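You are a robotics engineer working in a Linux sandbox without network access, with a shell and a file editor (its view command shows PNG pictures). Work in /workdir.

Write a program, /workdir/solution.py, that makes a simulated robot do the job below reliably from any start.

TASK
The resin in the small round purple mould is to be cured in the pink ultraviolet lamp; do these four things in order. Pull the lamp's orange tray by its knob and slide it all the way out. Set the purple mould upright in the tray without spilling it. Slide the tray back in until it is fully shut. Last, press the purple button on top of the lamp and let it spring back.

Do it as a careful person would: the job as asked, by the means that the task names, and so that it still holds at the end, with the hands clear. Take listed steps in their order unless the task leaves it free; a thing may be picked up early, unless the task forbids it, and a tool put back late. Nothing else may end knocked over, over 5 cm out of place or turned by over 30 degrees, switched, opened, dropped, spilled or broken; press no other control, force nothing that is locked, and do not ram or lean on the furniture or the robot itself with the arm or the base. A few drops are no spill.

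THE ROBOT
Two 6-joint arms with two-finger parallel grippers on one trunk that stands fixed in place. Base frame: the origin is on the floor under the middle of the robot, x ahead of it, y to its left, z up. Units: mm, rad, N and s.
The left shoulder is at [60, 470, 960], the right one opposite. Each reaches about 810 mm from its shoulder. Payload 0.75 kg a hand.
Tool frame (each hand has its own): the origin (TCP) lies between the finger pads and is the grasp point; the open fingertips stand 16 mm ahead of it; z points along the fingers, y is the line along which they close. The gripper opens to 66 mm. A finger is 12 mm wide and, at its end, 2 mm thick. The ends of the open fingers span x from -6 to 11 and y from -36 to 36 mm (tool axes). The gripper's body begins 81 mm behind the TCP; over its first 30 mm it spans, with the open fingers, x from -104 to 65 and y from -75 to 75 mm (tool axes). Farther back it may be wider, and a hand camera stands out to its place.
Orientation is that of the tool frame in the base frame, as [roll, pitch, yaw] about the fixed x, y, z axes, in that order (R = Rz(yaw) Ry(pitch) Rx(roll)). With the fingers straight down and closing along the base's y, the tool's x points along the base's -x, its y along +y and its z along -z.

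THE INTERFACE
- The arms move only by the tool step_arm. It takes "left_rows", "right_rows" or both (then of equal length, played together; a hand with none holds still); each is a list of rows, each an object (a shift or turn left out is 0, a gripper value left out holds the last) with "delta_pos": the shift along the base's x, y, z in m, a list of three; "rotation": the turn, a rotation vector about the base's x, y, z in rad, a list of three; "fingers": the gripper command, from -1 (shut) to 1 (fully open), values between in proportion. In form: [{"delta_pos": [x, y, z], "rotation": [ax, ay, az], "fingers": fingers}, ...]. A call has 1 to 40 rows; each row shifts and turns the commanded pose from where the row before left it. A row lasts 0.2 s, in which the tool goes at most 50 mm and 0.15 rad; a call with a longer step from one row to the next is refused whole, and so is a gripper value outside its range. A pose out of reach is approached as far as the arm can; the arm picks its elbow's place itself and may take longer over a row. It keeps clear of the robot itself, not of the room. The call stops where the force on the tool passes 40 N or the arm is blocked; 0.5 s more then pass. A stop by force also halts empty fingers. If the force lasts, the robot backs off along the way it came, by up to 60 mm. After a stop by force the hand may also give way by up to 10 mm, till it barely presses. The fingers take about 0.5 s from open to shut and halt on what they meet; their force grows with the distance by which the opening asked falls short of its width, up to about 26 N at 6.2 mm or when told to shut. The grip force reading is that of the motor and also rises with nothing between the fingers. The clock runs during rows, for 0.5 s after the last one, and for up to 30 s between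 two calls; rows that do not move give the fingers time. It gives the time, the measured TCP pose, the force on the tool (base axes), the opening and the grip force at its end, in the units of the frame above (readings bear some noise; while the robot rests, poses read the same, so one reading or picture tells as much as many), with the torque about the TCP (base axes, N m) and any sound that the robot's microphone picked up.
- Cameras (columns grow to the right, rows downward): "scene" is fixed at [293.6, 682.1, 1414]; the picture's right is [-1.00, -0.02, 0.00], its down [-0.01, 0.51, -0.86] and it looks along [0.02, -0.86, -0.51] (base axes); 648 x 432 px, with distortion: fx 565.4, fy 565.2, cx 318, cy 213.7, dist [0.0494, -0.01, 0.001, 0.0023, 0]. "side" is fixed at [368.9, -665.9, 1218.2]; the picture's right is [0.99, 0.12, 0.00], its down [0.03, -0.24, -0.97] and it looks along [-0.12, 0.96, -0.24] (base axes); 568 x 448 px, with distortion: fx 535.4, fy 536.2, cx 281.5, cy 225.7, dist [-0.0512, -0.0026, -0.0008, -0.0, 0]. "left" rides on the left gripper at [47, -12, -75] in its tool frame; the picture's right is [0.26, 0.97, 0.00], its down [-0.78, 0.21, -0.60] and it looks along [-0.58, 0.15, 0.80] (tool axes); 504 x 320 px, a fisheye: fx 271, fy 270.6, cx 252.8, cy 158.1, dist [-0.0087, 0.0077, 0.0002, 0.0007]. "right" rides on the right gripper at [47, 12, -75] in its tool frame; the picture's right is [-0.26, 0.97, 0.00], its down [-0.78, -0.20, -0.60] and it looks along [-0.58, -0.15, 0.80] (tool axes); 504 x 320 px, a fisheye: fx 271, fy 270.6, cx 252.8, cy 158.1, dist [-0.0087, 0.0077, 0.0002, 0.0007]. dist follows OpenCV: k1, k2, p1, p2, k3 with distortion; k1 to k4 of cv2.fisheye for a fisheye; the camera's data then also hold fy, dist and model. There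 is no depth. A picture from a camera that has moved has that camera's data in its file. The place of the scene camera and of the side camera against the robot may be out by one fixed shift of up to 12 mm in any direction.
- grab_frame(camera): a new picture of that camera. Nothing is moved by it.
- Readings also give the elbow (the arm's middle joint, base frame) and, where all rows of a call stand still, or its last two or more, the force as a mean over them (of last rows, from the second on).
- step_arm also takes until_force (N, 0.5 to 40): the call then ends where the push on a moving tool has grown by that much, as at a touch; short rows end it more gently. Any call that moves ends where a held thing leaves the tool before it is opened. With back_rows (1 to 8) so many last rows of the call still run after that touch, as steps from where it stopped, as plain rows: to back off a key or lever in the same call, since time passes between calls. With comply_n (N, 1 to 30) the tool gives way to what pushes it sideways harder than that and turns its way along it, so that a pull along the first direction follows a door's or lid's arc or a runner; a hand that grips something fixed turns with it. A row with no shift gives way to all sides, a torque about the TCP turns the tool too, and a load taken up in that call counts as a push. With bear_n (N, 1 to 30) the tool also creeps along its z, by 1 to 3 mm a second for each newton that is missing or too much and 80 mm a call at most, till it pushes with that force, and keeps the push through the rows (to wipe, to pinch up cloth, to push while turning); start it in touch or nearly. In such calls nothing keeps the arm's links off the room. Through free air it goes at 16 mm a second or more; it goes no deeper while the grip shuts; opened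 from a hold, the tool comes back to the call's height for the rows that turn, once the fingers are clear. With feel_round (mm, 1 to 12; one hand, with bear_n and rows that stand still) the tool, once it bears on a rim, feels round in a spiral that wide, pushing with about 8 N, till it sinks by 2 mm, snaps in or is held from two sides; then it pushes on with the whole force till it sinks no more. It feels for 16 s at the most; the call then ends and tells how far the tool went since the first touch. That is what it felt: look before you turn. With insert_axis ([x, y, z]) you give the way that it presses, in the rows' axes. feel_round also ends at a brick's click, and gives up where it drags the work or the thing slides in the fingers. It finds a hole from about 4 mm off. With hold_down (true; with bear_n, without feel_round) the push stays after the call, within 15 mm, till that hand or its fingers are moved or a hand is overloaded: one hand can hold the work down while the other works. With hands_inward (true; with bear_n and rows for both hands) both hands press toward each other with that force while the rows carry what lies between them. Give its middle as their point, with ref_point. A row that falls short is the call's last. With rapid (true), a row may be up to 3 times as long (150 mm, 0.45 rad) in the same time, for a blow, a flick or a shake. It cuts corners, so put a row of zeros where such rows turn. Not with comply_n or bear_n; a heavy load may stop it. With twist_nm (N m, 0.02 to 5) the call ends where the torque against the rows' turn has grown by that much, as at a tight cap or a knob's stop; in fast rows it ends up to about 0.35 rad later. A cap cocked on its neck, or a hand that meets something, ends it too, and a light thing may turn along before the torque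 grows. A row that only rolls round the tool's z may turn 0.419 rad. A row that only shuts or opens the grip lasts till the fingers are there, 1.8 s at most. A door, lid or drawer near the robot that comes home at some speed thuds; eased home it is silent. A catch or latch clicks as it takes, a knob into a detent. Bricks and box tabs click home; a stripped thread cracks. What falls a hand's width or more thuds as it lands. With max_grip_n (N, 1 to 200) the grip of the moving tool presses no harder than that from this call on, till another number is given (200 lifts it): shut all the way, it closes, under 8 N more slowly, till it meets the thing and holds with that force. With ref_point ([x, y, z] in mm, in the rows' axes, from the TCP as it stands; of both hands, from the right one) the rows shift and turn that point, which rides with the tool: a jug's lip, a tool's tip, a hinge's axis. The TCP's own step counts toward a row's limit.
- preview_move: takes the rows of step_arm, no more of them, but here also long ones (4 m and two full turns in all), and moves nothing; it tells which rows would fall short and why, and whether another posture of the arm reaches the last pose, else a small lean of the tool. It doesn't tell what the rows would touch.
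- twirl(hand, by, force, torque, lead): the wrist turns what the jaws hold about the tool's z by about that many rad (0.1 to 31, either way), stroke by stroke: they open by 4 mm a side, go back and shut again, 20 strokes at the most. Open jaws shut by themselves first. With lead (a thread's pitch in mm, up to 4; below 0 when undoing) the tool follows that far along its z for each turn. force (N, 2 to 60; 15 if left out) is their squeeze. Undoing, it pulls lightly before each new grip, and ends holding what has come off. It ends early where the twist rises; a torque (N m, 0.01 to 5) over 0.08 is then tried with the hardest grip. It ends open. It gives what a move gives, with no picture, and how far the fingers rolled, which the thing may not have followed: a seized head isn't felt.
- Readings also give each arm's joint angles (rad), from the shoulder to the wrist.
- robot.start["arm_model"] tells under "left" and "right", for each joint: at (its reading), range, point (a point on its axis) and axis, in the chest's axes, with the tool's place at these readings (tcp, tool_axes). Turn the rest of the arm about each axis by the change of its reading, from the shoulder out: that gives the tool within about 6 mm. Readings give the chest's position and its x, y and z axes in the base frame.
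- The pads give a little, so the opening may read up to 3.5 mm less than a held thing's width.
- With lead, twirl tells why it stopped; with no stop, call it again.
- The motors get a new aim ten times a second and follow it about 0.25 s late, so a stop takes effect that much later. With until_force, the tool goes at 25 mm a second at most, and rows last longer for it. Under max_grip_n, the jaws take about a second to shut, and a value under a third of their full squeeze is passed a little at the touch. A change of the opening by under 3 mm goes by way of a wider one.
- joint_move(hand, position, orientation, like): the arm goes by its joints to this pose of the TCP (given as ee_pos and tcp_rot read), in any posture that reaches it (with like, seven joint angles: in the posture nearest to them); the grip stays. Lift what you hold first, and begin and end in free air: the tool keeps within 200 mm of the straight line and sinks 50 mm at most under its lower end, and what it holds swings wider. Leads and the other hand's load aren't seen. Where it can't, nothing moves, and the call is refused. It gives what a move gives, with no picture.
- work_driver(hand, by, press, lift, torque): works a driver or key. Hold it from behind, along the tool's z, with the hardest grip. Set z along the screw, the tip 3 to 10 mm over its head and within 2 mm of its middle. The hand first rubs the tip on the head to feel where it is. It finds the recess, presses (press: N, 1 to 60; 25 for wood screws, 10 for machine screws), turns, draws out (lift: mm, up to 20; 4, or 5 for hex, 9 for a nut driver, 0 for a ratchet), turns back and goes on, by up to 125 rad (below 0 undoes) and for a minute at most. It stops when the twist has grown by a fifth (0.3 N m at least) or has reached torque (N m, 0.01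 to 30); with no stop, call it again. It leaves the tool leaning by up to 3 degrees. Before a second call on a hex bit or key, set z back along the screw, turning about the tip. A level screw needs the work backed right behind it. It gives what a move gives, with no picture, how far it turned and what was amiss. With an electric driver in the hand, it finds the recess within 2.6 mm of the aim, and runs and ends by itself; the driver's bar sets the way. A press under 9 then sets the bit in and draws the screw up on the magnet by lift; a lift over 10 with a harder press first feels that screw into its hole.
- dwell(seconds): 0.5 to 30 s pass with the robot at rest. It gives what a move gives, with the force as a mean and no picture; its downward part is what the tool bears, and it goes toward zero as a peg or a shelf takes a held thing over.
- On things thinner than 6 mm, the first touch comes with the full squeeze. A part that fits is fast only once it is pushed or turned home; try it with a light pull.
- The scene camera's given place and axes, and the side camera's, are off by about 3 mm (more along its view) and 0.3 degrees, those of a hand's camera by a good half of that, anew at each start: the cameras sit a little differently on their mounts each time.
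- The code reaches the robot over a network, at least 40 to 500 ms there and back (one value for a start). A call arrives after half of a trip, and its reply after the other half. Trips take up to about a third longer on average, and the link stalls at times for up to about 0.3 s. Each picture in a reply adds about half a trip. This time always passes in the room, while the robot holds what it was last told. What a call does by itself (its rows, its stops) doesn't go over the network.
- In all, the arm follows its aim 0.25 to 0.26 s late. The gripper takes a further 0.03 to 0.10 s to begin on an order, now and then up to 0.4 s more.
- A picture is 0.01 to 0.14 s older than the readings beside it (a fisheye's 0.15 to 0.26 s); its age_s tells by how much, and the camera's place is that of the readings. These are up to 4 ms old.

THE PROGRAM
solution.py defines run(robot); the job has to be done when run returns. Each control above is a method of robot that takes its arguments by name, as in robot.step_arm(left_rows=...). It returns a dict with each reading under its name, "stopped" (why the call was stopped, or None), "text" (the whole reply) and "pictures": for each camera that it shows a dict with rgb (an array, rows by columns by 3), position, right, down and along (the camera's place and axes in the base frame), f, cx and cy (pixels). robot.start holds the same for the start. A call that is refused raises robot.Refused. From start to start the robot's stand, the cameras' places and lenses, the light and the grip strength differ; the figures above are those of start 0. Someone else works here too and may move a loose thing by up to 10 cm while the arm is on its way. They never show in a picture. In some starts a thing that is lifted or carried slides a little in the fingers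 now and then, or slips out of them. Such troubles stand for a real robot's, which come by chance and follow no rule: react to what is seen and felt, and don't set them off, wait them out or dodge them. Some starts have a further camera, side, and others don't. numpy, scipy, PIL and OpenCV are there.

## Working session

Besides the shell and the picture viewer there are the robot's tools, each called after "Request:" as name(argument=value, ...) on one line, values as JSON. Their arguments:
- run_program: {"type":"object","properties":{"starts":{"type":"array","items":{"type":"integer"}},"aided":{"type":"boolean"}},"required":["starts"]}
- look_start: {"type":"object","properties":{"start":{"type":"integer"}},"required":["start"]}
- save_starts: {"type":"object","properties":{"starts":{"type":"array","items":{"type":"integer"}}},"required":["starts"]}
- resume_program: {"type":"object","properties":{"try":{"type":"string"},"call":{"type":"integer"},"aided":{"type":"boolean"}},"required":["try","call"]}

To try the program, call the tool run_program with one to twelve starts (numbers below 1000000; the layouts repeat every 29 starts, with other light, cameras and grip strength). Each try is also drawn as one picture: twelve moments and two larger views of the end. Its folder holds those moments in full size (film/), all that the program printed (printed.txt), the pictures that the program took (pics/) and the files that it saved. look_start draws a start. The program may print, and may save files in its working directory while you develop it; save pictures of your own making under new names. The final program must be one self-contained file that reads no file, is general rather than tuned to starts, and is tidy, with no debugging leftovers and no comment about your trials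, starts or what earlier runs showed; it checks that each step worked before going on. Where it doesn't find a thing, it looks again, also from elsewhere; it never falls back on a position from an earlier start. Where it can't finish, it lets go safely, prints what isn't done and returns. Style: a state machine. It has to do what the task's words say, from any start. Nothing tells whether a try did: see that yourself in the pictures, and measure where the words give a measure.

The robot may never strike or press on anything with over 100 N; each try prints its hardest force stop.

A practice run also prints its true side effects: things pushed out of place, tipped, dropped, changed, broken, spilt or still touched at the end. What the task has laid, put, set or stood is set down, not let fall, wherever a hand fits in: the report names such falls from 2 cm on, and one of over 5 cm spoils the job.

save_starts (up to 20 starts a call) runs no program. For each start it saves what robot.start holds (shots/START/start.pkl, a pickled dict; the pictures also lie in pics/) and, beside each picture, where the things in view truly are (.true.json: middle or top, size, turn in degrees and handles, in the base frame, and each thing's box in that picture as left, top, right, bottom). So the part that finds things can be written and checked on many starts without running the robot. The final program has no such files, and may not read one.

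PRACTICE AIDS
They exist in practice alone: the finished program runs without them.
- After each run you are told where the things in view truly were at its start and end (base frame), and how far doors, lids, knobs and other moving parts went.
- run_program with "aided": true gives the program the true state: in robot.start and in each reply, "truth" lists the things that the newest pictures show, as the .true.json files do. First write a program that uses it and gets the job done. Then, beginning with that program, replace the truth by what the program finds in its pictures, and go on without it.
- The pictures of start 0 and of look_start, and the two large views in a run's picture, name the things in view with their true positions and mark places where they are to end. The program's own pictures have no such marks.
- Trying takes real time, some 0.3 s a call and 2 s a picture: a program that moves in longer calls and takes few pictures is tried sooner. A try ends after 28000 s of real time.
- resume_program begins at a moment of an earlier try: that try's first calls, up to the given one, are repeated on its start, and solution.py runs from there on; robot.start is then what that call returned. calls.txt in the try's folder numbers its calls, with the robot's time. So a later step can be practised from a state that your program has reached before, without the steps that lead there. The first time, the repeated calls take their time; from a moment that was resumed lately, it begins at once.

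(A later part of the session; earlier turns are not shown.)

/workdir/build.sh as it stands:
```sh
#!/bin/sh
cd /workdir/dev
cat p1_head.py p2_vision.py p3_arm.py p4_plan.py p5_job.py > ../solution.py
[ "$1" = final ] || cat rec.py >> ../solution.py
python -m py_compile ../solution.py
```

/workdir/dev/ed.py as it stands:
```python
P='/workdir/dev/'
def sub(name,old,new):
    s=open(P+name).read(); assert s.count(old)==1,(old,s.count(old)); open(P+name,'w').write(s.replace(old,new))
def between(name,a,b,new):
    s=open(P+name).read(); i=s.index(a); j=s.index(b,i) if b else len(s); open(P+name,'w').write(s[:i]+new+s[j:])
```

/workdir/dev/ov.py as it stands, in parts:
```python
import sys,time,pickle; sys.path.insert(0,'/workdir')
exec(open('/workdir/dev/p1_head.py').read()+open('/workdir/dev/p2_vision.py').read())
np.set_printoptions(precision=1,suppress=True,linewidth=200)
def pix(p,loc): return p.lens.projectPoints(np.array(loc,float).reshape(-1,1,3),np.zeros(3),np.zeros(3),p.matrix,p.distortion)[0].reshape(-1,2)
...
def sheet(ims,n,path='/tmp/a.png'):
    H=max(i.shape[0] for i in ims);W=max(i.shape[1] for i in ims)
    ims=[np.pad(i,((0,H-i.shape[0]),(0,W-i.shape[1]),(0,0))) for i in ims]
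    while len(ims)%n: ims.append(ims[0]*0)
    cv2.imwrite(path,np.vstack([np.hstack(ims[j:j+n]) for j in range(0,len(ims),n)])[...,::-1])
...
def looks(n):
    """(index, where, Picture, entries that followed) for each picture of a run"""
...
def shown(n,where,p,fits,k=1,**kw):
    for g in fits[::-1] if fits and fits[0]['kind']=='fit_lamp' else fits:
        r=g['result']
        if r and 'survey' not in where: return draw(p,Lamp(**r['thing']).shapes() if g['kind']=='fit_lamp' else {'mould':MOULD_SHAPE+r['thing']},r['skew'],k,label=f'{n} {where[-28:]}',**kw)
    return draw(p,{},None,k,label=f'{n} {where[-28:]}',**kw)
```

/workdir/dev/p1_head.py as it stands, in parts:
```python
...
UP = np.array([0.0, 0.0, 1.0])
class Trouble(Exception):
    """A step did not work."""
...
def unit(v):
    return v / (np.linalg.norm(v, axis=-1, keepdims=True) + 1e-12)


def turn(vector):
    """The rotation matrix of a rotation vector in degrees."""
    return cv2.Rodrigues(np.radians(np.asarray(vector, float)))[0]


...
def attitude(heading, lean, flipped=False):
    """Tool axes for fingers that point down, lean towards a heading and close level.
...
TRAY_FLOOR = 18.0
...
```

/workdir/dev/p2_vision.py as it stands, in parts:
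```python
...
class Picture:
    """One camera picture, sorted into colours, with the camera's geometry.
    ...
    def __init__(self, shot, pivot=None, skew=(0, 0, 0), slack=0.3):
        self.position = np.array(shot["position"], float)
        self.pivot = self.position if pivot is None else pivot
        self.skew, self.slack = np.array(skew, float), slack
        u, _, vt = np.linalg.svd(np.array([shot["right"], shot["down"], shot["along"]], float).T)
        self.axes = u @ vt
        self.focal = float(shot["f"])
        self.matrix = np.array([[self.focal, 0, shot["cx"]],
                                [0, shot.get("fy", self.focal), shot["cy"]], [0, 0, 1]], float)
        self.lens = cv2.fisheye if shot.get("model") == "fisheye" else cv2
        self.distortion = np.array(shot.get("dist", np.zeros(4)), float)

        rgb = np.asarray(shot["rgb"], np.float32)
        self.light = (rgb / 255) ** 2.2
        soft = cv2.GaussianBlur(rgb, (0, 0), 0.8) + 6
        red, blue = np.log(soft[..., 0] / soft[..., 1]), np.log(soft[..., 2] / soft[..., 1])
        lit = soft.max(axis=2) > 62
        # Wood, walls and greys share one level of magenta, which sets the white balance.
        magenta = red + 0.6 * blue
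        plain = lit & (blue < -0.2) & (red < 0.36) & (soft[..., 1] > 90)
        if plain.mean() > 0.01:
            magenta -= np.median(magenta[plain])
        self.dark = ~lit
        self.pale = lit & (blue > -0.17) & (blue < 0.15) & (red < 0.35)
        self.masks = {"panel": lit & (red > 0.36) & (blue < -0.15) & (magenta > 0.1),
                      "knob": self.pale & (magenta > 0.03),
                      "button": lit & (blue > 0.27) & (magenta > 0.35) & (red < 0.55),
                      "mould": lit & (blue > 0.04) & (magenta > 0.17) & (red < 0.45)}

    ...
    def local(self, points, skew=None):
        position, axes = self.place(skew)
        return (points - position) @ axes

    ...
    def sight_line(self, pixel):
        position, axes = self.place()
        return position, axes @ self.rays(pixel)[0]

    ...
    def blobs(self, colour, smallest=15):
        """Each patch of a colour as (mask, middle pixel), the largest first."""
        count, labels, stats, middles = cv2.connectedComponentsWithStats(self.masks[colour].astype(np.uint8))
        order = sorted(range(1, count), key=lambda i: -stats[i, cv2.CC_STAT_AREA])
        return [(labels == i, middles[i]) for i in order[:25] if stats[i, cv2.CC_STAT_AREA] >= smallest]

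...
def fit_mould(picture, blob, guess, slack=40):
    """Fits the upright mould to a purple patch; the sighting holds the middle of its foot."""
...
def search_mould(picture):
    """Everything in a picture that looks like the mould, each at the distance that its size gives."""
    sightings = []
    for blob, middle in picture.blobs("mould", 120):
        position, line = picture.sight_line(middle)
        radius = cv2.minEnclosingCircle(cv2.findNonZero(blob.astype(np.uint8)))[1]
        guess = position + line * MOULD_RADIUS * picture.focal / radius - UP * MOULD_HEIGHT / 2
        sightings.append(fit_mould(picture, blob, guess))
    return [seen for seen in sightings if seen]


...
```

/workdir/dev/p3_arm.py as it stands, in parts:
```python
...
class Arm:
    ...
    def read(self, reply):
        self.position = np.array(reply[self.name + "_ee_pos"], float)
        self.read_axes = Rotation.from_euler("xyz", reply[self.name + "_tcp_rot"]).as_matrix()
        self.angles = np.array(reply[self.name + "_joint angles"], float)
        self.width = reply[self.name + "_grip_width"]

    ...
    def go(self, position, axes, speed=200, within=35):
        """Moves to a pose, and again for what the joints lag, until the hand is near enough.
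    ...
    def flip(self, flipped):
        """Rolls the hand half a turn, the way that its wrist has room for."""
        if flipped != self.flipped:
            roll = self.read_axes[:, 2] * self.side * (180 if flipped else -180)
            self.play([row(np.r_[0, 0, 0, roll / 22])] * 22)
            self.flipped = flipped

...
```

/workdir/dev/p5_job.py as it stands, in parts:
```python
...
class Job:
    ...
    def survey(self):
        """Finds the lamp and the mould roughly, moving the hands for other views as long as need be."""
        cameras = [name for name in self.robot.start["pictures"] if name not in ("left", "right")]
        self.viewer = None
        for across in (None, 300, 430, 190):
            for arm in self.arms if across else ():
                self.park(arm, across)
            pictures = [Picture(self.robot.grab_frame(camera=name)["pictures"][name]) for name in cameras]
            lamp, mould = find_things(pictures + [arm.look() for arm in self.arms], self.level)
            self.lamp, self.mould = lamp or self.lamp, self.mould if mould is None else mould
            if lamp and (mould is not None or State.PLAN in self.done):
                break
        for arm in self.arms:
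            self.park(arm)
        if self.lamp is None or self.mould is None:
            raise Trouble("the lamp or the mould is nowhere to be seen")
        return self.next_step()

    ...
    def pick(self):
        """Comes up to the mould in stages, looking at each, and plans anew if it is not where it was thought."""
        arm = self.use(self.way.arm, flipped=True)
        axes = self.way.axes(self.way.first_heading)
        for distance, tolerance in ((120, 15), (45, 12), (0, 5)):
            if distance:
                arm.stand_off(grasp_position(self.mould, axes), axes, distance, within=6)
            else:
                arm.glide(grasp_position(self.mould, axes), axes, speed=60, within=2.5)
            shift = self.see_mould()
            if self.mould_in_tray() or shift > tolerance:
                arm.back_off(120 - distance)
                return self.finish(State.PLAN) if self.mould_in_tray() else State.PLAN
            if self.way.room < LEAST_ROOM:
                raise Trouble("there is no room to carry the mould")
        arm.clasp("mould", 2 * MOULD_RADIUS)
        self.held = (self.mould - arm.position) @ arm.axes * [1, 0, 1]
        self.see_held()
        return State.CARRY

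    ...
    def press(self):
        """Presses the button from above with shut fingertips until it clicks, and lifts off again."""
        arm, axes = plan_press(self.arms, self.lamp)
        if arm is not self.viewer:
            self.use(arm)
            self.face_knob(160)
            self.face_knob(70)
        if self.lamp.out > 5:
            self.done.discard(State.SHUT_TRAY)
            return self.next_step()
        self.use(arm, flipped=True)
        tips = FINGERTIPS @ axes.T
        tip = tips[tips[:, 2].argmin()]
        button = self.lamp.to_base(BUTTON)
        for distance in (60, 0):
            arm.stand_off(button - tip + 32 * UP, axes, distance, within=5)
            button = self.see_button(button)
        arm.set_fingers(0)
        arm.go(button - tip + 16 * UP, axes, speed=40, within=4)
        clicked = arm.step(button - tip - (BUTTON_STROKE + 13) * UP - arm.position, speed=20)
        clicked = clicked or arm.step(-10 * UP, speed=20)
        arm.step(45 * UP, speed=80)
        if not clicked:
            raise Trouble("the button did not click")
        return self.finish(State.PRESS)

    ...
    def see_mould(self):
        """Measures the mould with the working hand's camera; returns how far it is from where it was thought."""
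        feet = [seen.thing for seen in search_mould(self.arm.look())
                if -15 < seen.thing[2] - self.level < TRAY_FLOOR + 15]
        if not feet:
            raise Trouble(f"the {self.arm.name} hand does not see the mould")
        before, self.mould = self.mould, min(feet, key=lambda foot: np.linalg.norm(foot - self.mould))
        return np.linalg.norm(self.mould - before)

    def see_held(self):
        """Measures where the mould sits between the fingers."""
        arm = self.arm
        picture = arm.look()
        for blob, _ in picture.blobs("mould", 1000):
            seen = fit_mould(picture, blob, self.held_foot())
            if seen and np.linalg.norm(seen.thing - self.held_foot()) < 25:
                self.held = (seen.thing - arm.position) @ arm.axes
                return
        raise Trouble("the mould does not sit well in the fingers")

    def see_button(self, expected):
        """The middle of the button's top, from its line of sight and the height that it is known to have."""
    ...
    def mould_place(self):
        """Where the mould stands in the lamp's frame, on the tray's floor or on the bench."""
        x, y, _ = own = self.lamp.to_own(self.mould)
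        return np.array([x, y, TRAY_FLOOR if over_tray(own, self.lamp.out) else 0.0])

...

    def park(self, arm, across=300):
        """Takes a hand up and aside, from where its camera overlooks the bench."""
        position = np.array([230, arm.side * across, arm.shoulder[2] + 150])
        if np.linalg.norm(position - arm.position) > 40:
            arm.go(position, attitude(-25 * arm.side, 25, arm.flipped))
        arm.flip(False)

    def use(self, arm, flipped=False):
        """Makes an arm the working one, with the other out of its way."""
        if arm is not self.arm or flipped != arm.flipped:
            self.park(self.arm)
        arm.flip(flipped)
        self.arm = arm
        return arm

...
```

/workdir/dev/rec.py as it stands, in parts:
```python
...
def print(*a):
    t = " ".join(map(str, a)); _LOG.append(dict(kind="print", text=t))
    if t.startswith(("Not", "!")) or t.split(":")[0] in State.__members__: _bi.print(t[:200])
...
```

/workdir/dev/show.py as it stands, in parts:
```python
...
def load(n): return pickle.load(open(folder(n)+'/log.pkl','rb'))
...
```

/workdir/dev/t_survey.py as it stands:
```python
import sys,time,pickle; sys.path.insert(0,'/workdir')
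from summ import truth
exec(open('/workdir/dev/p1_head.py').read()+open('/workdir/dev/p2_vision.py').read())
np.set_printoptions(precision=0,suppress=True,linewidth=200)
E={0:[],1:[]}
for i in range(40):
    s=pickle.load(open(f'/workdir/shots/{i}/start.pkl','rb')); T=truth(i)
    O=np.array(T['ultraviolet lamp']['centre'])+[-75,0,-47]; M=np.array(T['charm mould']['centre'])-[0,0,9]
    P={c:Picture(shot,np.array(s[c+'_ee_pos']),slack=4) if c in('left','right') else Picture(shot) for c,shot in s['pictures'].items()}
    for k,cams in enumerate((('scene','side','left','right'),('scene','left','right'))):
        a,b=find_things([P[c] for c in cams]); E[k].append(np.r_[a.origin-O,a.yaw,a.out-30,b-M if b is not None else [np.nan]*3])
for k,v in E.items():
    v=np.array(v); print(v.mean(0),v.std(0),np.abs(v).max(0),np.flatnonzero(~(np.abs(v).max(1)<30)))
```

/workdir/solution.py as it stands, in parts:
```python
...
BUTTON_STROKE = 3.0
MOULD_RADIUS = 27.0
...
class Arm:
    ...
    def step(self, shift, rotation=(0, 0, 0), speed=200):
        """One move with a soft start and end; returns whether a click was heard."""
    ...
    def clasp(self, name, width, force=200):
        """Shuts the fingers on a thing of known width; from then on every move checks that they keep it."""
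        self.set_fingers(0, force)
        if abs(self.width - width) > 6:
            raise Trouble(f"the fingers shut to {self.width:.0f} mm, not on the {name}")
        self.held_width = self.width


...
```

```bash
cd /workdir && python dev/show.py 10_9 "" p | cut -c1-150 | head -24; cat > /tmp/v.py <<'E'
exec(open('dev/ov.py').read())
K=looks('10_9')
print([(k[0],k[1][-14:]) for k in K[8:30]])
S=[k for k in K if 'see_held' in k[1]][-2:]; i=K.index(S[-1]); S+=[k for k in K[i+1:] if k[2].cam in('left','right')][:7]
sheet([shown(*k) for k in S],3)
E
python /tmp/v.py
```

```text
   >> plan left 30 -50 0 [-105.9 -198.8    0. ] [-41. -20.  18.] 15.8
   >> mould [-100.3 -198.6   -0.5] 7.5
   >> mould [-103.5 -197.6    4. ] 5.6
   >> mould [-104.4 -197.5    3.7] 0.9
   >> held [-6.4 -1.6 19.3] 52.7
   >> held [-6.7 -1.5 19.1] 52.7
   >> held [-6.6 -1.4 19.7] 52.7
   >> held [-6.4 -1.6 19.6] 52.7
   >> CARRY: the mould does not sit well in the fingers
   >> plan right 40 0 0 [  41.1 -390.     0. ] [-47. -37.  18.] -0.1
   >> plan right 10 0 0 [  41.1 -390.     0. ] [-110. -170.    0.] 27.0
   >> plan right 35 0 10 [  40.9 -394.1    0. ] [-41. -37.  18.] 3.3
   >> PICK: the right hand does not see the mould
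   >> plan right 30 0 15 [  28.9 -404.3    0. ] [-44. -37.  18.] -0.8
   >> plan right 10 0 0 [  28.9 -404.3    0. ] [-110. -170.    0.] 27.0
   >> plan right 35 0 10 [  30.5 -398.5    0. ] [-41. -37.  18.] 3.3
   >> PICK: the right hand does not see the mould
   >> plan right 30 0 15 [  25.9 -404.6    0. ] [-44. -37.  18.] -0.8
   >> plan right 10 0 0 [  25.9 -404.6    0. ] [-110. -170.    0.] 27.0
   >> plan right 35 0 10 [  27.1 -398.5    0. ] [-41. -37.  18.] 3.3
   >> PICK: the right hand does not see the mould
   >> plan right 30 0 15 [  25.1 -405.8    0. ] [-44. -37.  18.] -0.8
   >> plan right 10 0 0 [  25.1 -405.8    0. ] [-110. -170.    0.] 27.0
   >> plan right 35 0 10 [  25.  -400.7    0. ] [-41. -37.  18.] 3.3
[(29, 'ck/g/see_mould'), (32, 'ck/g/see_mould'), (35, 'ck/g/see_mould'), (37, 'ick/g/see_held'), (41, 'rry/g/see_held'), (46, 'rry/g/see_held'), (51, 'rry/g/see_held'), (56, 'rry/g/see_held'), (70, 'survey'), (71, 'survey'), (72, 'survey'), (73, 'survey'), (74, 'survey'), (75, 'survey'), (76, 'survey'), (77, 'survey'), (80, 'survey'), (81, 'survey'), (82, 'survey'), (83, 'survey'), (88, '_knob/see_lamp'), (90, '_knob/see_lamp')]
```

View /tmp/a.png

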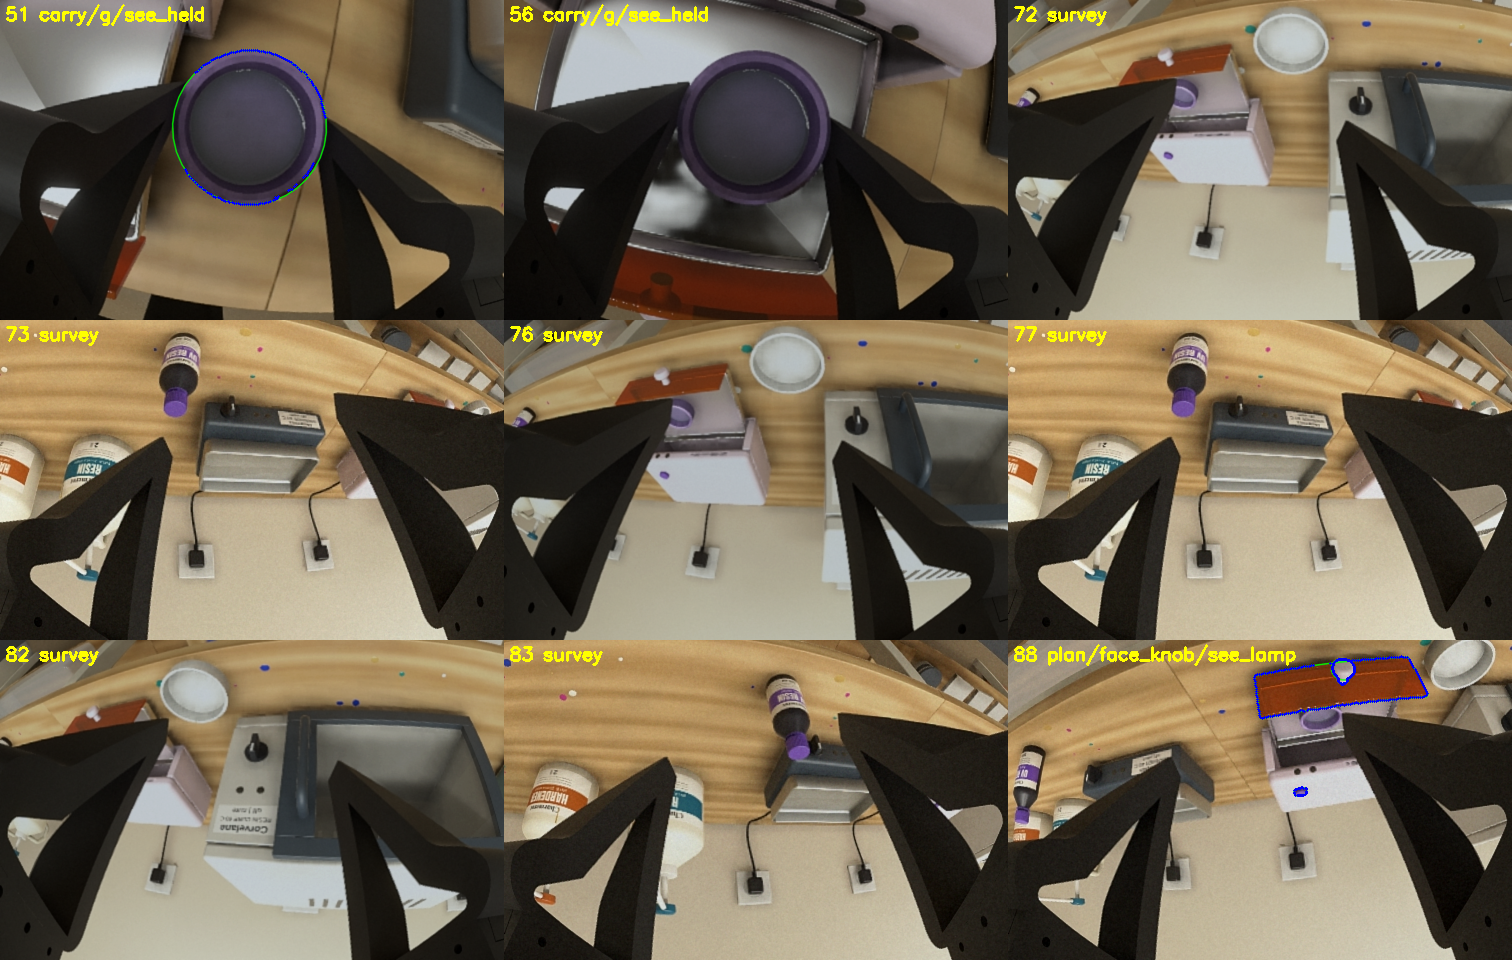

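```bash
cd /workdir && cat > /tmp/v.py <<'E'
exec(open('dev/ov.py').read())
K={k[0]:k for k in looks('10_9')}
def masked(p,name='mould',k=1):
    im=(255*p.light**(1/2.2)).astype('u1'); m=im.copy(); m[p.masks[name]]=(0,255,0); return im,m
ims=[]
for n in (56,70,71,83):
    p=K[n][2]; a,b=masked(p)
    if n in(70,71):
        u=pix(p,p.local(np.array([[422,100,887.]])))[0]; a,b=[cv2.resize(cv2.getRectSubPix(x,(168,106),tuple(map(float,u))),None,fx=3,fy=3,interpolation=cv2.INTER_NEAREST) for x in (a,b)]
    ims+=[a,b]
    print(n,[ (fmt(s.thing)) for s in search_mould(p)])
sheet(ims,4)
im=(255*K[56][2].light**(1/2.2)).astype('u1'); im=cv2.blur(im,(3,3))
for y in range(170,215,4): print(y,im[y,250],end=' ')
print(); print(im[250,120],im[100,120],im[200,400])
E
python /tmp/v.py
```

```text
56 []
70 ['(382.3,174.3,955.8)']
71 []
83 ['(505.6,-265.1,851.9)']
170 [ 41  40  42] 174 [ 39  38  39] 178 [ 37  37  37] 182 [ 40  39  39] 186 [ 25  19  27] 190 [ 29  21  33] 194 [ 44  35  47] 198 [ 48  38  52] 202 [ 75  63  86] 206 [ 37  35  37] 210 [ 34  33  30] 214 [ 33  31  28] 
[ 36  21  13] [ 42  41  38] [ 17  15  14]
```

View /tmp/a.png

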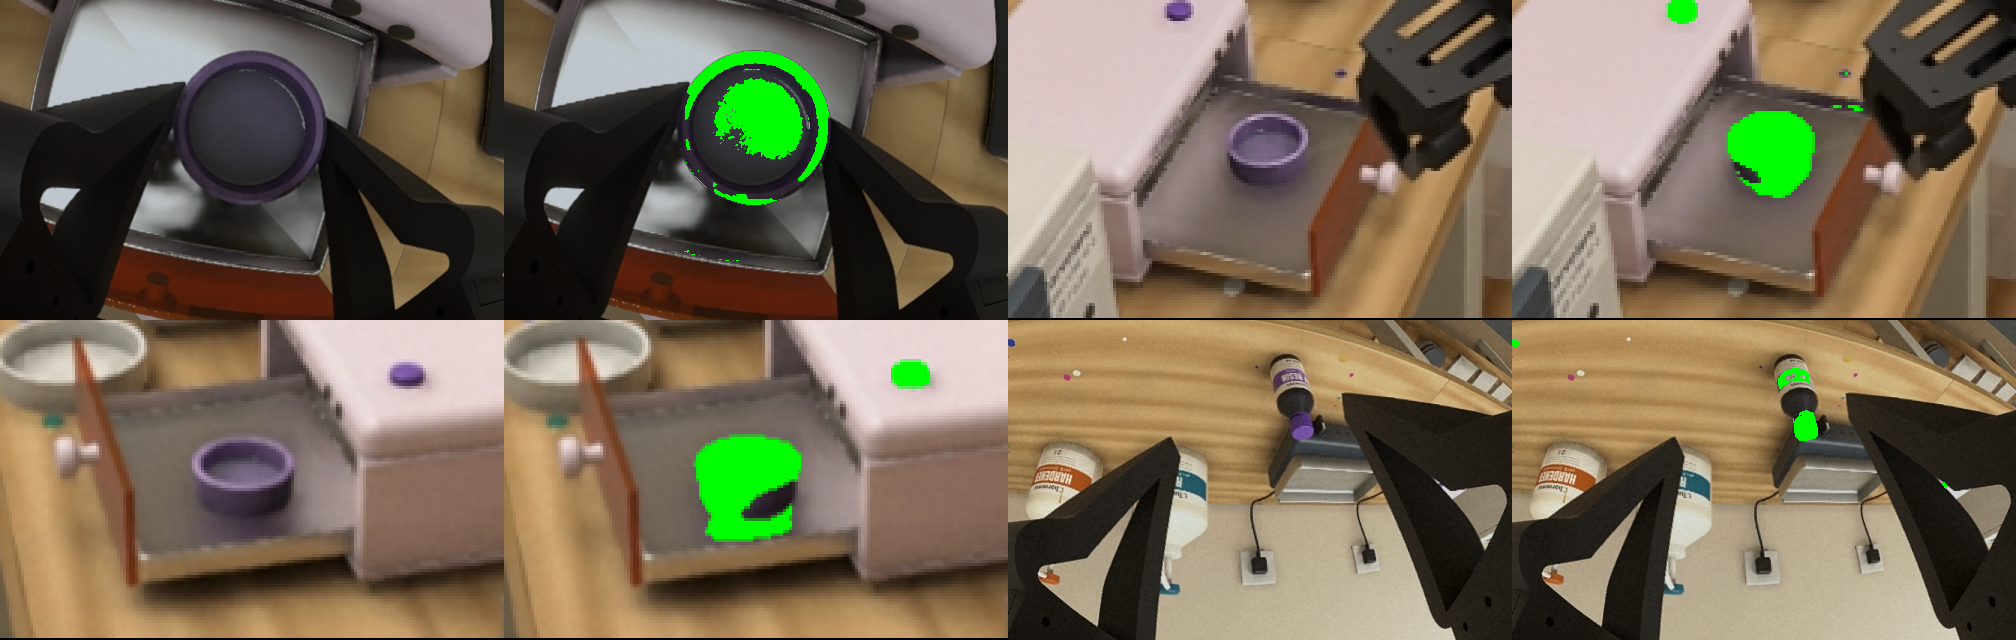

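```bash
cd /workdir && cat > dev/t_mould.py <<'E'
# mould candidates in all survey pictures: colour of true and false ones
exec(open('/workdir/dev/ov.py').read())
import glob,json
START={0:(355,-80),1:(405,-180),2:(405,-130)}
rows=[]
def cands(p,true,tag):
    rgb=cv2.GaussianBlur(255*p.light**(1/2.2),(0,0),.8)+6
    for blob,middle in p.blobs('mould',120):
        position,line=p.sight_line(middle); r=cv2.minEnclosingCircle(cv2.findNonZero(blob.astype('u1')))[1]
        s=fit_mould(p,blob,position+line*27*p.focal/r-9*UP)
        if s:
            d=np.array([*true,869])-position; ang=np.degrees(np.arccos(unit(d)@line))
            q=rgb[blob]; b=np.log(q[:,2]/q[:,1]); rd=np.log(q[:,0]/q[:,1])
            rows.append((ang<9 and abs(s.thing[2]-860)<60,np.median(b),np.median(rd),np.percentile(b,20),p.masks['button'][blob].mean(),s.thing[2],tag))
for n in range(40):
    S=pickle.load(open(f'/workdir/shots/{n}/start.pkl','rb'))
    T=json.load(open(glob.glob(f'/workdir/shots/{n}/**/*scene*.true.json',recursive=True)[0]))
    m=[t['centre'][:2] for f_ in glob.glob(f'/workdir/shots/{n}/**/*.true.json',recursive=True) for t in json.load(open(f_))['things'] if t['name']=='charm mould']
    if not m: continue
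    for c,shot in S['pictures'].items(): cands(Picture(shot),m[0],f'{n}{c}')
A=np.array([r[:6] for r in rows],float)
for t in (1,0):
    B=A[A[:,0]==t]; print(t,len(B)); print(np.percentile(B[:,1:],[0,5,50,95,100],axis=0).round(2).tolist())
print([ (r[6],round(r[1],2),round(r[4],2),round(r[5])) for r in rows if not r[0] and abs(r[5]-860)<70])
E
python dev/t_mould.py
```

```text
1 152
[[0.15, 0.01, 0.09, 0.03, 820.36], [0.16, 0.11, 0.12, 0.07, 842.81], [0.21, 0.17, 0.18, 0.13, 864.28], [0.24, 0.25, 0.21, 0.23, 876.35], [0.27, 0.29, 0.25, 0.4, 883.39]]
0 105
[[0.2, 0.16, 0.09, 0.4, -142.45], [0.25, 0.21, 0.1, 0.46, 20.86], [0.39, 0.28, 0.15, 0.62, 668.76], [0.58, 0.36, 0.31, 0.83, 779.2], [0.64, 0.38, 0.49, 0.93, 876.1]]
[('13side', np.float32(0.57), np.float64(0.92), 876), ('14side', np.float32(0.55), np.float64(0.76), 795), ('18right', np.float32(0.64), np.float64(0.84), 821), ('38right', np.float32(0.64), np.float64(0.89), 812)]
```

```bash
cd /workdir && cat > dev/t_close.py <<'E'
# refit the close mould pictures of logged runs with the present code
exec(open('/workdir/dev/ov.py').read())
import glob,os,show
out={}
runs=sys.argv[2:] or [os.path.basename(d).replace('_start','_') for d in sorted(glob.glob('/workdir/runs/00[89]_*')+glob.glob('/workdir/runs/01*_*'))]
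for run in runs:
    for n,w,p,fits in looks(run):
        if 'see_held' in w and fits:
            blobs=p.blobs('mould',1000); s=None
            for b,_ in blobs:
                s=s or fit_mould(p,b,fits[0]['guess'][0])
            R=Rotation.from_euler('xyz',p.last[p.cam+'_tcp_rot']).as_matrix()
            out[run,n,'held']=None if s is None else (s.thing-p.pivot)@(turn(p.skew)@R)
        elif 'see_mould' in w:
            c=[s.thing for s in search_mould(p) if 835<s.thing[2]<905]
            out[run,n,'mould' if 'pick' in w else 'placed']=c[0] if c else None
pickle.dump(out,open(f'/tmp/close_{sys.argv[1]}.pkl','wb'))
print(len(out),'failed',[k for k,v in out.items() if v is None])
E
time python dev/t_close.py old; cat > /tmp/e3.py <<'E'
exec(open('/workdir/dev/ed.py').read())
sub('p2_vision.py','''"mould": lit & (blue > 0.04)''','''"mould": (soft[..., 2] > 36) & (blue > 0.04)''')
sub('p2_vision.py','''    for blob, middle in picture.blobs("mould", 120):
''','''    for blob, middle in picture.blobs("mould", 120):
        # The mould is a duller purple than buttons and caps.
        if picture.masks["button"][blob].mean() > 0.6:
            continue
''')
E
python /tmp/e3.py; time python dev/t_close.py new; python - <<'E'
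import pickle,numpy as np
np.set_printoptions(precision=1,suppress=True)
a,b=[pickle.load(open(f'/tmp/close_{x}.pkl','rb')) for x in('old','new')]
for kind in('mould','held','placed'):
    d={k:b[k]-a[k] for k in a if k[2]==kind and a[k] is not None and b[k] is not None}
    D=np.array(list(d.values())); print(kind,len(D),D.mean(0),D.std(0),[(k,v) for k,v in d.items() if np.abs(v).max()>1.5])
E
```

```text
186 failed [('008_3', 51, 'held'), ('010_9', 56, 'held'), ('010_9', 96, 'mould'), ('010_9', 126, 'mould'), ('010_9', 156, 'mould'), ('010_9', 186, 'mould'), ('010_9', 215, 'mould')]
186 failed [('010_9', 96, 'mould'), ('010_9', 126, 'mould'), ('010_9', 156, 'mould'), ('010_9', 186, 'mould'), ('010_9', 215, 'mould')]
mould 66 [-0.  0. -0.] [0. 0. 0.] []
held 96 [ 0.  0. -0.] [0. 0. 0.] []
placed 17 [0. 0. 0.] [0. 0. 0.] []
real	0m17.354s
user	0m16.601s
sys	0m0.905s

real	0m15.295s
user	0m14.955s
sys	0m0.659s
```

```bash
cd /workdir && cat > /tmp/e4.py <<'E'
exec(open('/workdir/dev/ed.py').read())
sub('p5_job.py','''        for across in (None, 300, 430, 190):
            for arm in self.arms if across else ():
                self.park(arm, across)
''','''        for across, heading in ((0, 0), (300, 60), (400, 60), (200, 35)):
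            for arm in self.arms if across else ():
                arm.go(self.aside(arm, across), attitude(-heading * arm.side, 28))
''')
between('p5_job.py','    def park(','    def use(','''    def aside(self, arm, across):
        return np.array([230, arm.side * across, arm.shoulder[2] + 150])

    def park(self, arm):
        arm.go(self.aside(arm, 320), attitude(0, 15, arm.flipped))
        arm.flip(False)

''')
sub('p5_job.py','''        """Measures where the mould sits between the fingers."""''','''        """Measures where the mould sits between the fingers, if the picture shows enough of it."""''')
sub('p5_job.py','''                return
        raise Trouble("the mould does not sit well in the fingers")
''','''                return
''')
sub('p5_job.py','-15 < seen.thing[2] - self.level < TRAY_FLOOR + 15','-25 < seen.thing[2] - self.level < TRAY_FLOOR + 25')
E
python /tmp/e4.py; ./build.sh; python dev/t_survey.py | tail -4; for r in 13 14 15; do python dev/show.py 10_$r "" p | grep -v held | cut -c1-110; done; for r in 13 14 15; do python dev/show.py 10_$r press m | cut -c1-110 | tail -8; done
```

```text
[ 1.  0.  4. -0. -0. -0.  0.  4.] [10.  9.  4.  0.  2.  6.  8.  4.] [54. 23. 13.  1. 14. 14. 28. 13.] [8]
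[ 2.  1.  3.  0.  0. -0.  1.  3.] [11. 10.  6.  1.  4.  8.  9.  6.] [54. 24. 16.  6. 18. 26. 22. 16.] [8]
   >> plan right 35 0 0 [-122.8 -197.2    0. ] [-41. -20.  18.] 11.3
   >> plan right 30 0 5 [-115.3 -184.3    0. ] [-41. -20.  18.] 12.1
   >> mould [-109.5 -192.3   -0.1] 21.7
   >> plan right 30 0 5 [-109.5 -192.3    0. ] [-41. -20.  18.] 12.1
   >> mould [-108.6 -193.9   -0.8] 1.9
   >> mould [-110.1 -198.2    3.9] 6.6
   >> mould [-109.3 -198.7    4. ] 0.9
   >> mould [-42.2 -14.9  20.2] 5.3
   >> button [551.9 -42.2 955.1] [1.3 1.4 0. ]
   >> button [552.3 -44.2 955.1] [ 1.8 -0.5  0. ]
   >> All four steps are done.
   >> plan right 35 0 0 [-107.5 -189.1    0. ] [-47. -37.  18.] 4.2
   >> plan right 35 0 0 [-108.2 -202.8    0. ] [-47. -37.  18.] 4.2
   >> mould [-102.9 -194.7  -10.8] 17.2
   >> plan right 35 0 0 [-102.9 -194.7    0. ] [-47. -37.  18.] 4.2
   >> mould [-102.7 -194.   -10.2] 1.0
   >> mould [-110.4 -196.4   -4.8] 9.7
   >> mould [-110.4 -195.7   -3.9] 1.2
   >> mould [-44.8 -37.4  13.5] 5.5
   >> button [545.1  14.1 967.1] [-3.6 -1.1  0. ]
   >> button [545.1  15.3 967.1] [-3.6  0.1  0. ]
   >> All four steps are done.
   >> plan left 30 -40 0 [-101.4 -207.1    0. ] [-41. -20.  18.] 15.8
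   >> mould [-110.6 -206.2   -5.8] 10.3
   >> mould [-111.7 -207.3   -1.4] 4.7
   >> mould [-112.6 -208.    -1.4] 1.2
   >> mould [-42.1 -16.   13.6] 3.7
   >> button [502.   61.1 959.5] [-3.8  0.1  0. ]
   >> button [502.3  59.9 959.5] [-3.5 -1.1  0. ]
   >> All four steps are done.
100 press r d (-2.5,-7.3,37.3) p (508.9,-59.7,1046.7) F 15,17,3 w 65.9  
101 press r d (-5.5,-1.2,-2.3) p (503.7,-62.1,1045.0) F 16,17,4 w 65.9  
103 press r d (42.9,19.5,-65.0) p (540.0,-45.5,998.5) F -16,-15,-2 w 65.9  
104 press r d (4.6,0.6,3.4) p (544.8,-43.0,1003.6) F -16,-18,-5 w 65.9  
106 press r d (0.0,0.0,0.0) p (545.2,-43.1,1003.6) F -8,-7,0 w 0.0  
107 press r d (-1.3,-4.9,6.0) p (545.9,-46.0,985.6) F 18,19,1 w 0.0  
108 press r d (-0.2,-0.2,-55.2) p (547.8,-45.0,969.2) F 12,13,12 w 0.0  heard: click
109 press r d (-0.2,-0.2,68.6) p (545.5,-47.2,998.6) F -2,-3,-8 w 0.0  
101 press r d (0.0,0.0,0.0) p (540.7,11.0,1014.7) F -19,-21,-7 w 0.0  
102 press r d (-3.6,-1.1,8.1) p (540.8,11.6,1003.3) F 19,23,4 w 0.0  
103 press r d (-2.4,-0.2,-5.3) p (539.4,10.2,993.2) F 22,24,2 w 0.0  
104 press r d (-1.0,1.2,4.8) p (538.4,9.7,992.8) F -2,-2,-8 w 0.0  
105 press r d (0.8,2.6,-19.6) p (537.3,10.9,993.8) F -13,-17,-6 w 0.0  
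106 press r d (1.1,0.5,-27.8) p (538.4,13.2,980.6) F 4,5,6 w 0.0  
107 press r d (0.0,0.0,-10.0) p (539.3,14.3,975.2) F 9,11,10 w 0.0  heard: click
108 press r d (-0.4,-0.4,69.9) p (538.9,14.0,1013.1) F -7,-8,-9 w 0.0  
89 use l d (0.0,0.0,0.0) p (228.6,300.0,1129.6) F -1,5,-5 w 66.1  
90 press l d (249.2,-232.5,-78.5) p (476.4,66.2,1046.7) F -18,19,-10 w 66.1  
91 press l d (-4.4,8.7,34.3) p (475.3,69.5,1062.2) F 18,-21,8 w 66.1  
93 press l d (25.7,-10.0,-75.4) p (497.4,64.5,1010.7) F 2,-4,8 w 66.1  
95 press l d (0.0,0.0,0.0) p (497.8,65.2,1008.7) F -1,-0,4 w 0.0  
96 press l d (1.0,-4.0,-16.8) p (500.7,61.7,993.0) F 0,-0,5 w 0.0  
97 press l d (-1.9,-0.5,-33.1) p (501.1,60.9,974.7) F 7,-8,19 w 0.0  heard: click
98 press l d (-0.4,0.4,67.0) p (499.0,61.5,1006.6) F -8,9,-9 w 0.0  heard: click
```

```bash
cd /workdir && cat > /tmp/e5.py <<'E'
exec(open('/workdir/dev/ed.py').read())
sub('p5_job.py','((120, 15), (45, 12), (0, 5))','((120, 20), (75, 15), (40, 10), (0, 6))')
sub('p5_job.py','''axes, distance, within=6)
            else:''','''axes, distance, within=5 + distance / 20)
            else:''')
sub('p5_job.py','''        arm.clasp("mould", 2 * MOULD_RADIUS)
''','''        # Seen from this close, the mould's foot tells the level better than the lamp did.
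        self.lamp = replace(self.lamp, origin=self.mould - self.lamp.axes @ self.mould_place())
        arm.clasp("mould", 2 * MOULD_RADIUS)
''')
between('p5_job.py','        arm.go(button - tip + 16','        if not clicked','''        arm.go(button - tip + 18 * UP, axes, speed=40, within=6)
        strokes = [button - tip - (BUTTON_STROKE + 13) * UP - arm.position, -10 * UP, -10 * UP]
        clicked = any(arm.step(stroke, speed=20) for stroke in strokes)
        arm.step(55 * UP, speed=80)
''')
E
python /tmp/e5.py; ./build.sh; grep -n "def mould_in_tray" -A3 solution.py
```

```text
905:    def mould_in_tray(self):
906-        own = self.lamp.to_own(self.mould)
907-        return over_tray(own, self.lamp.out, MOULD_RADIUS - 5) and abs(own[2] - TRAY_FLOOR) < 9
908-
```

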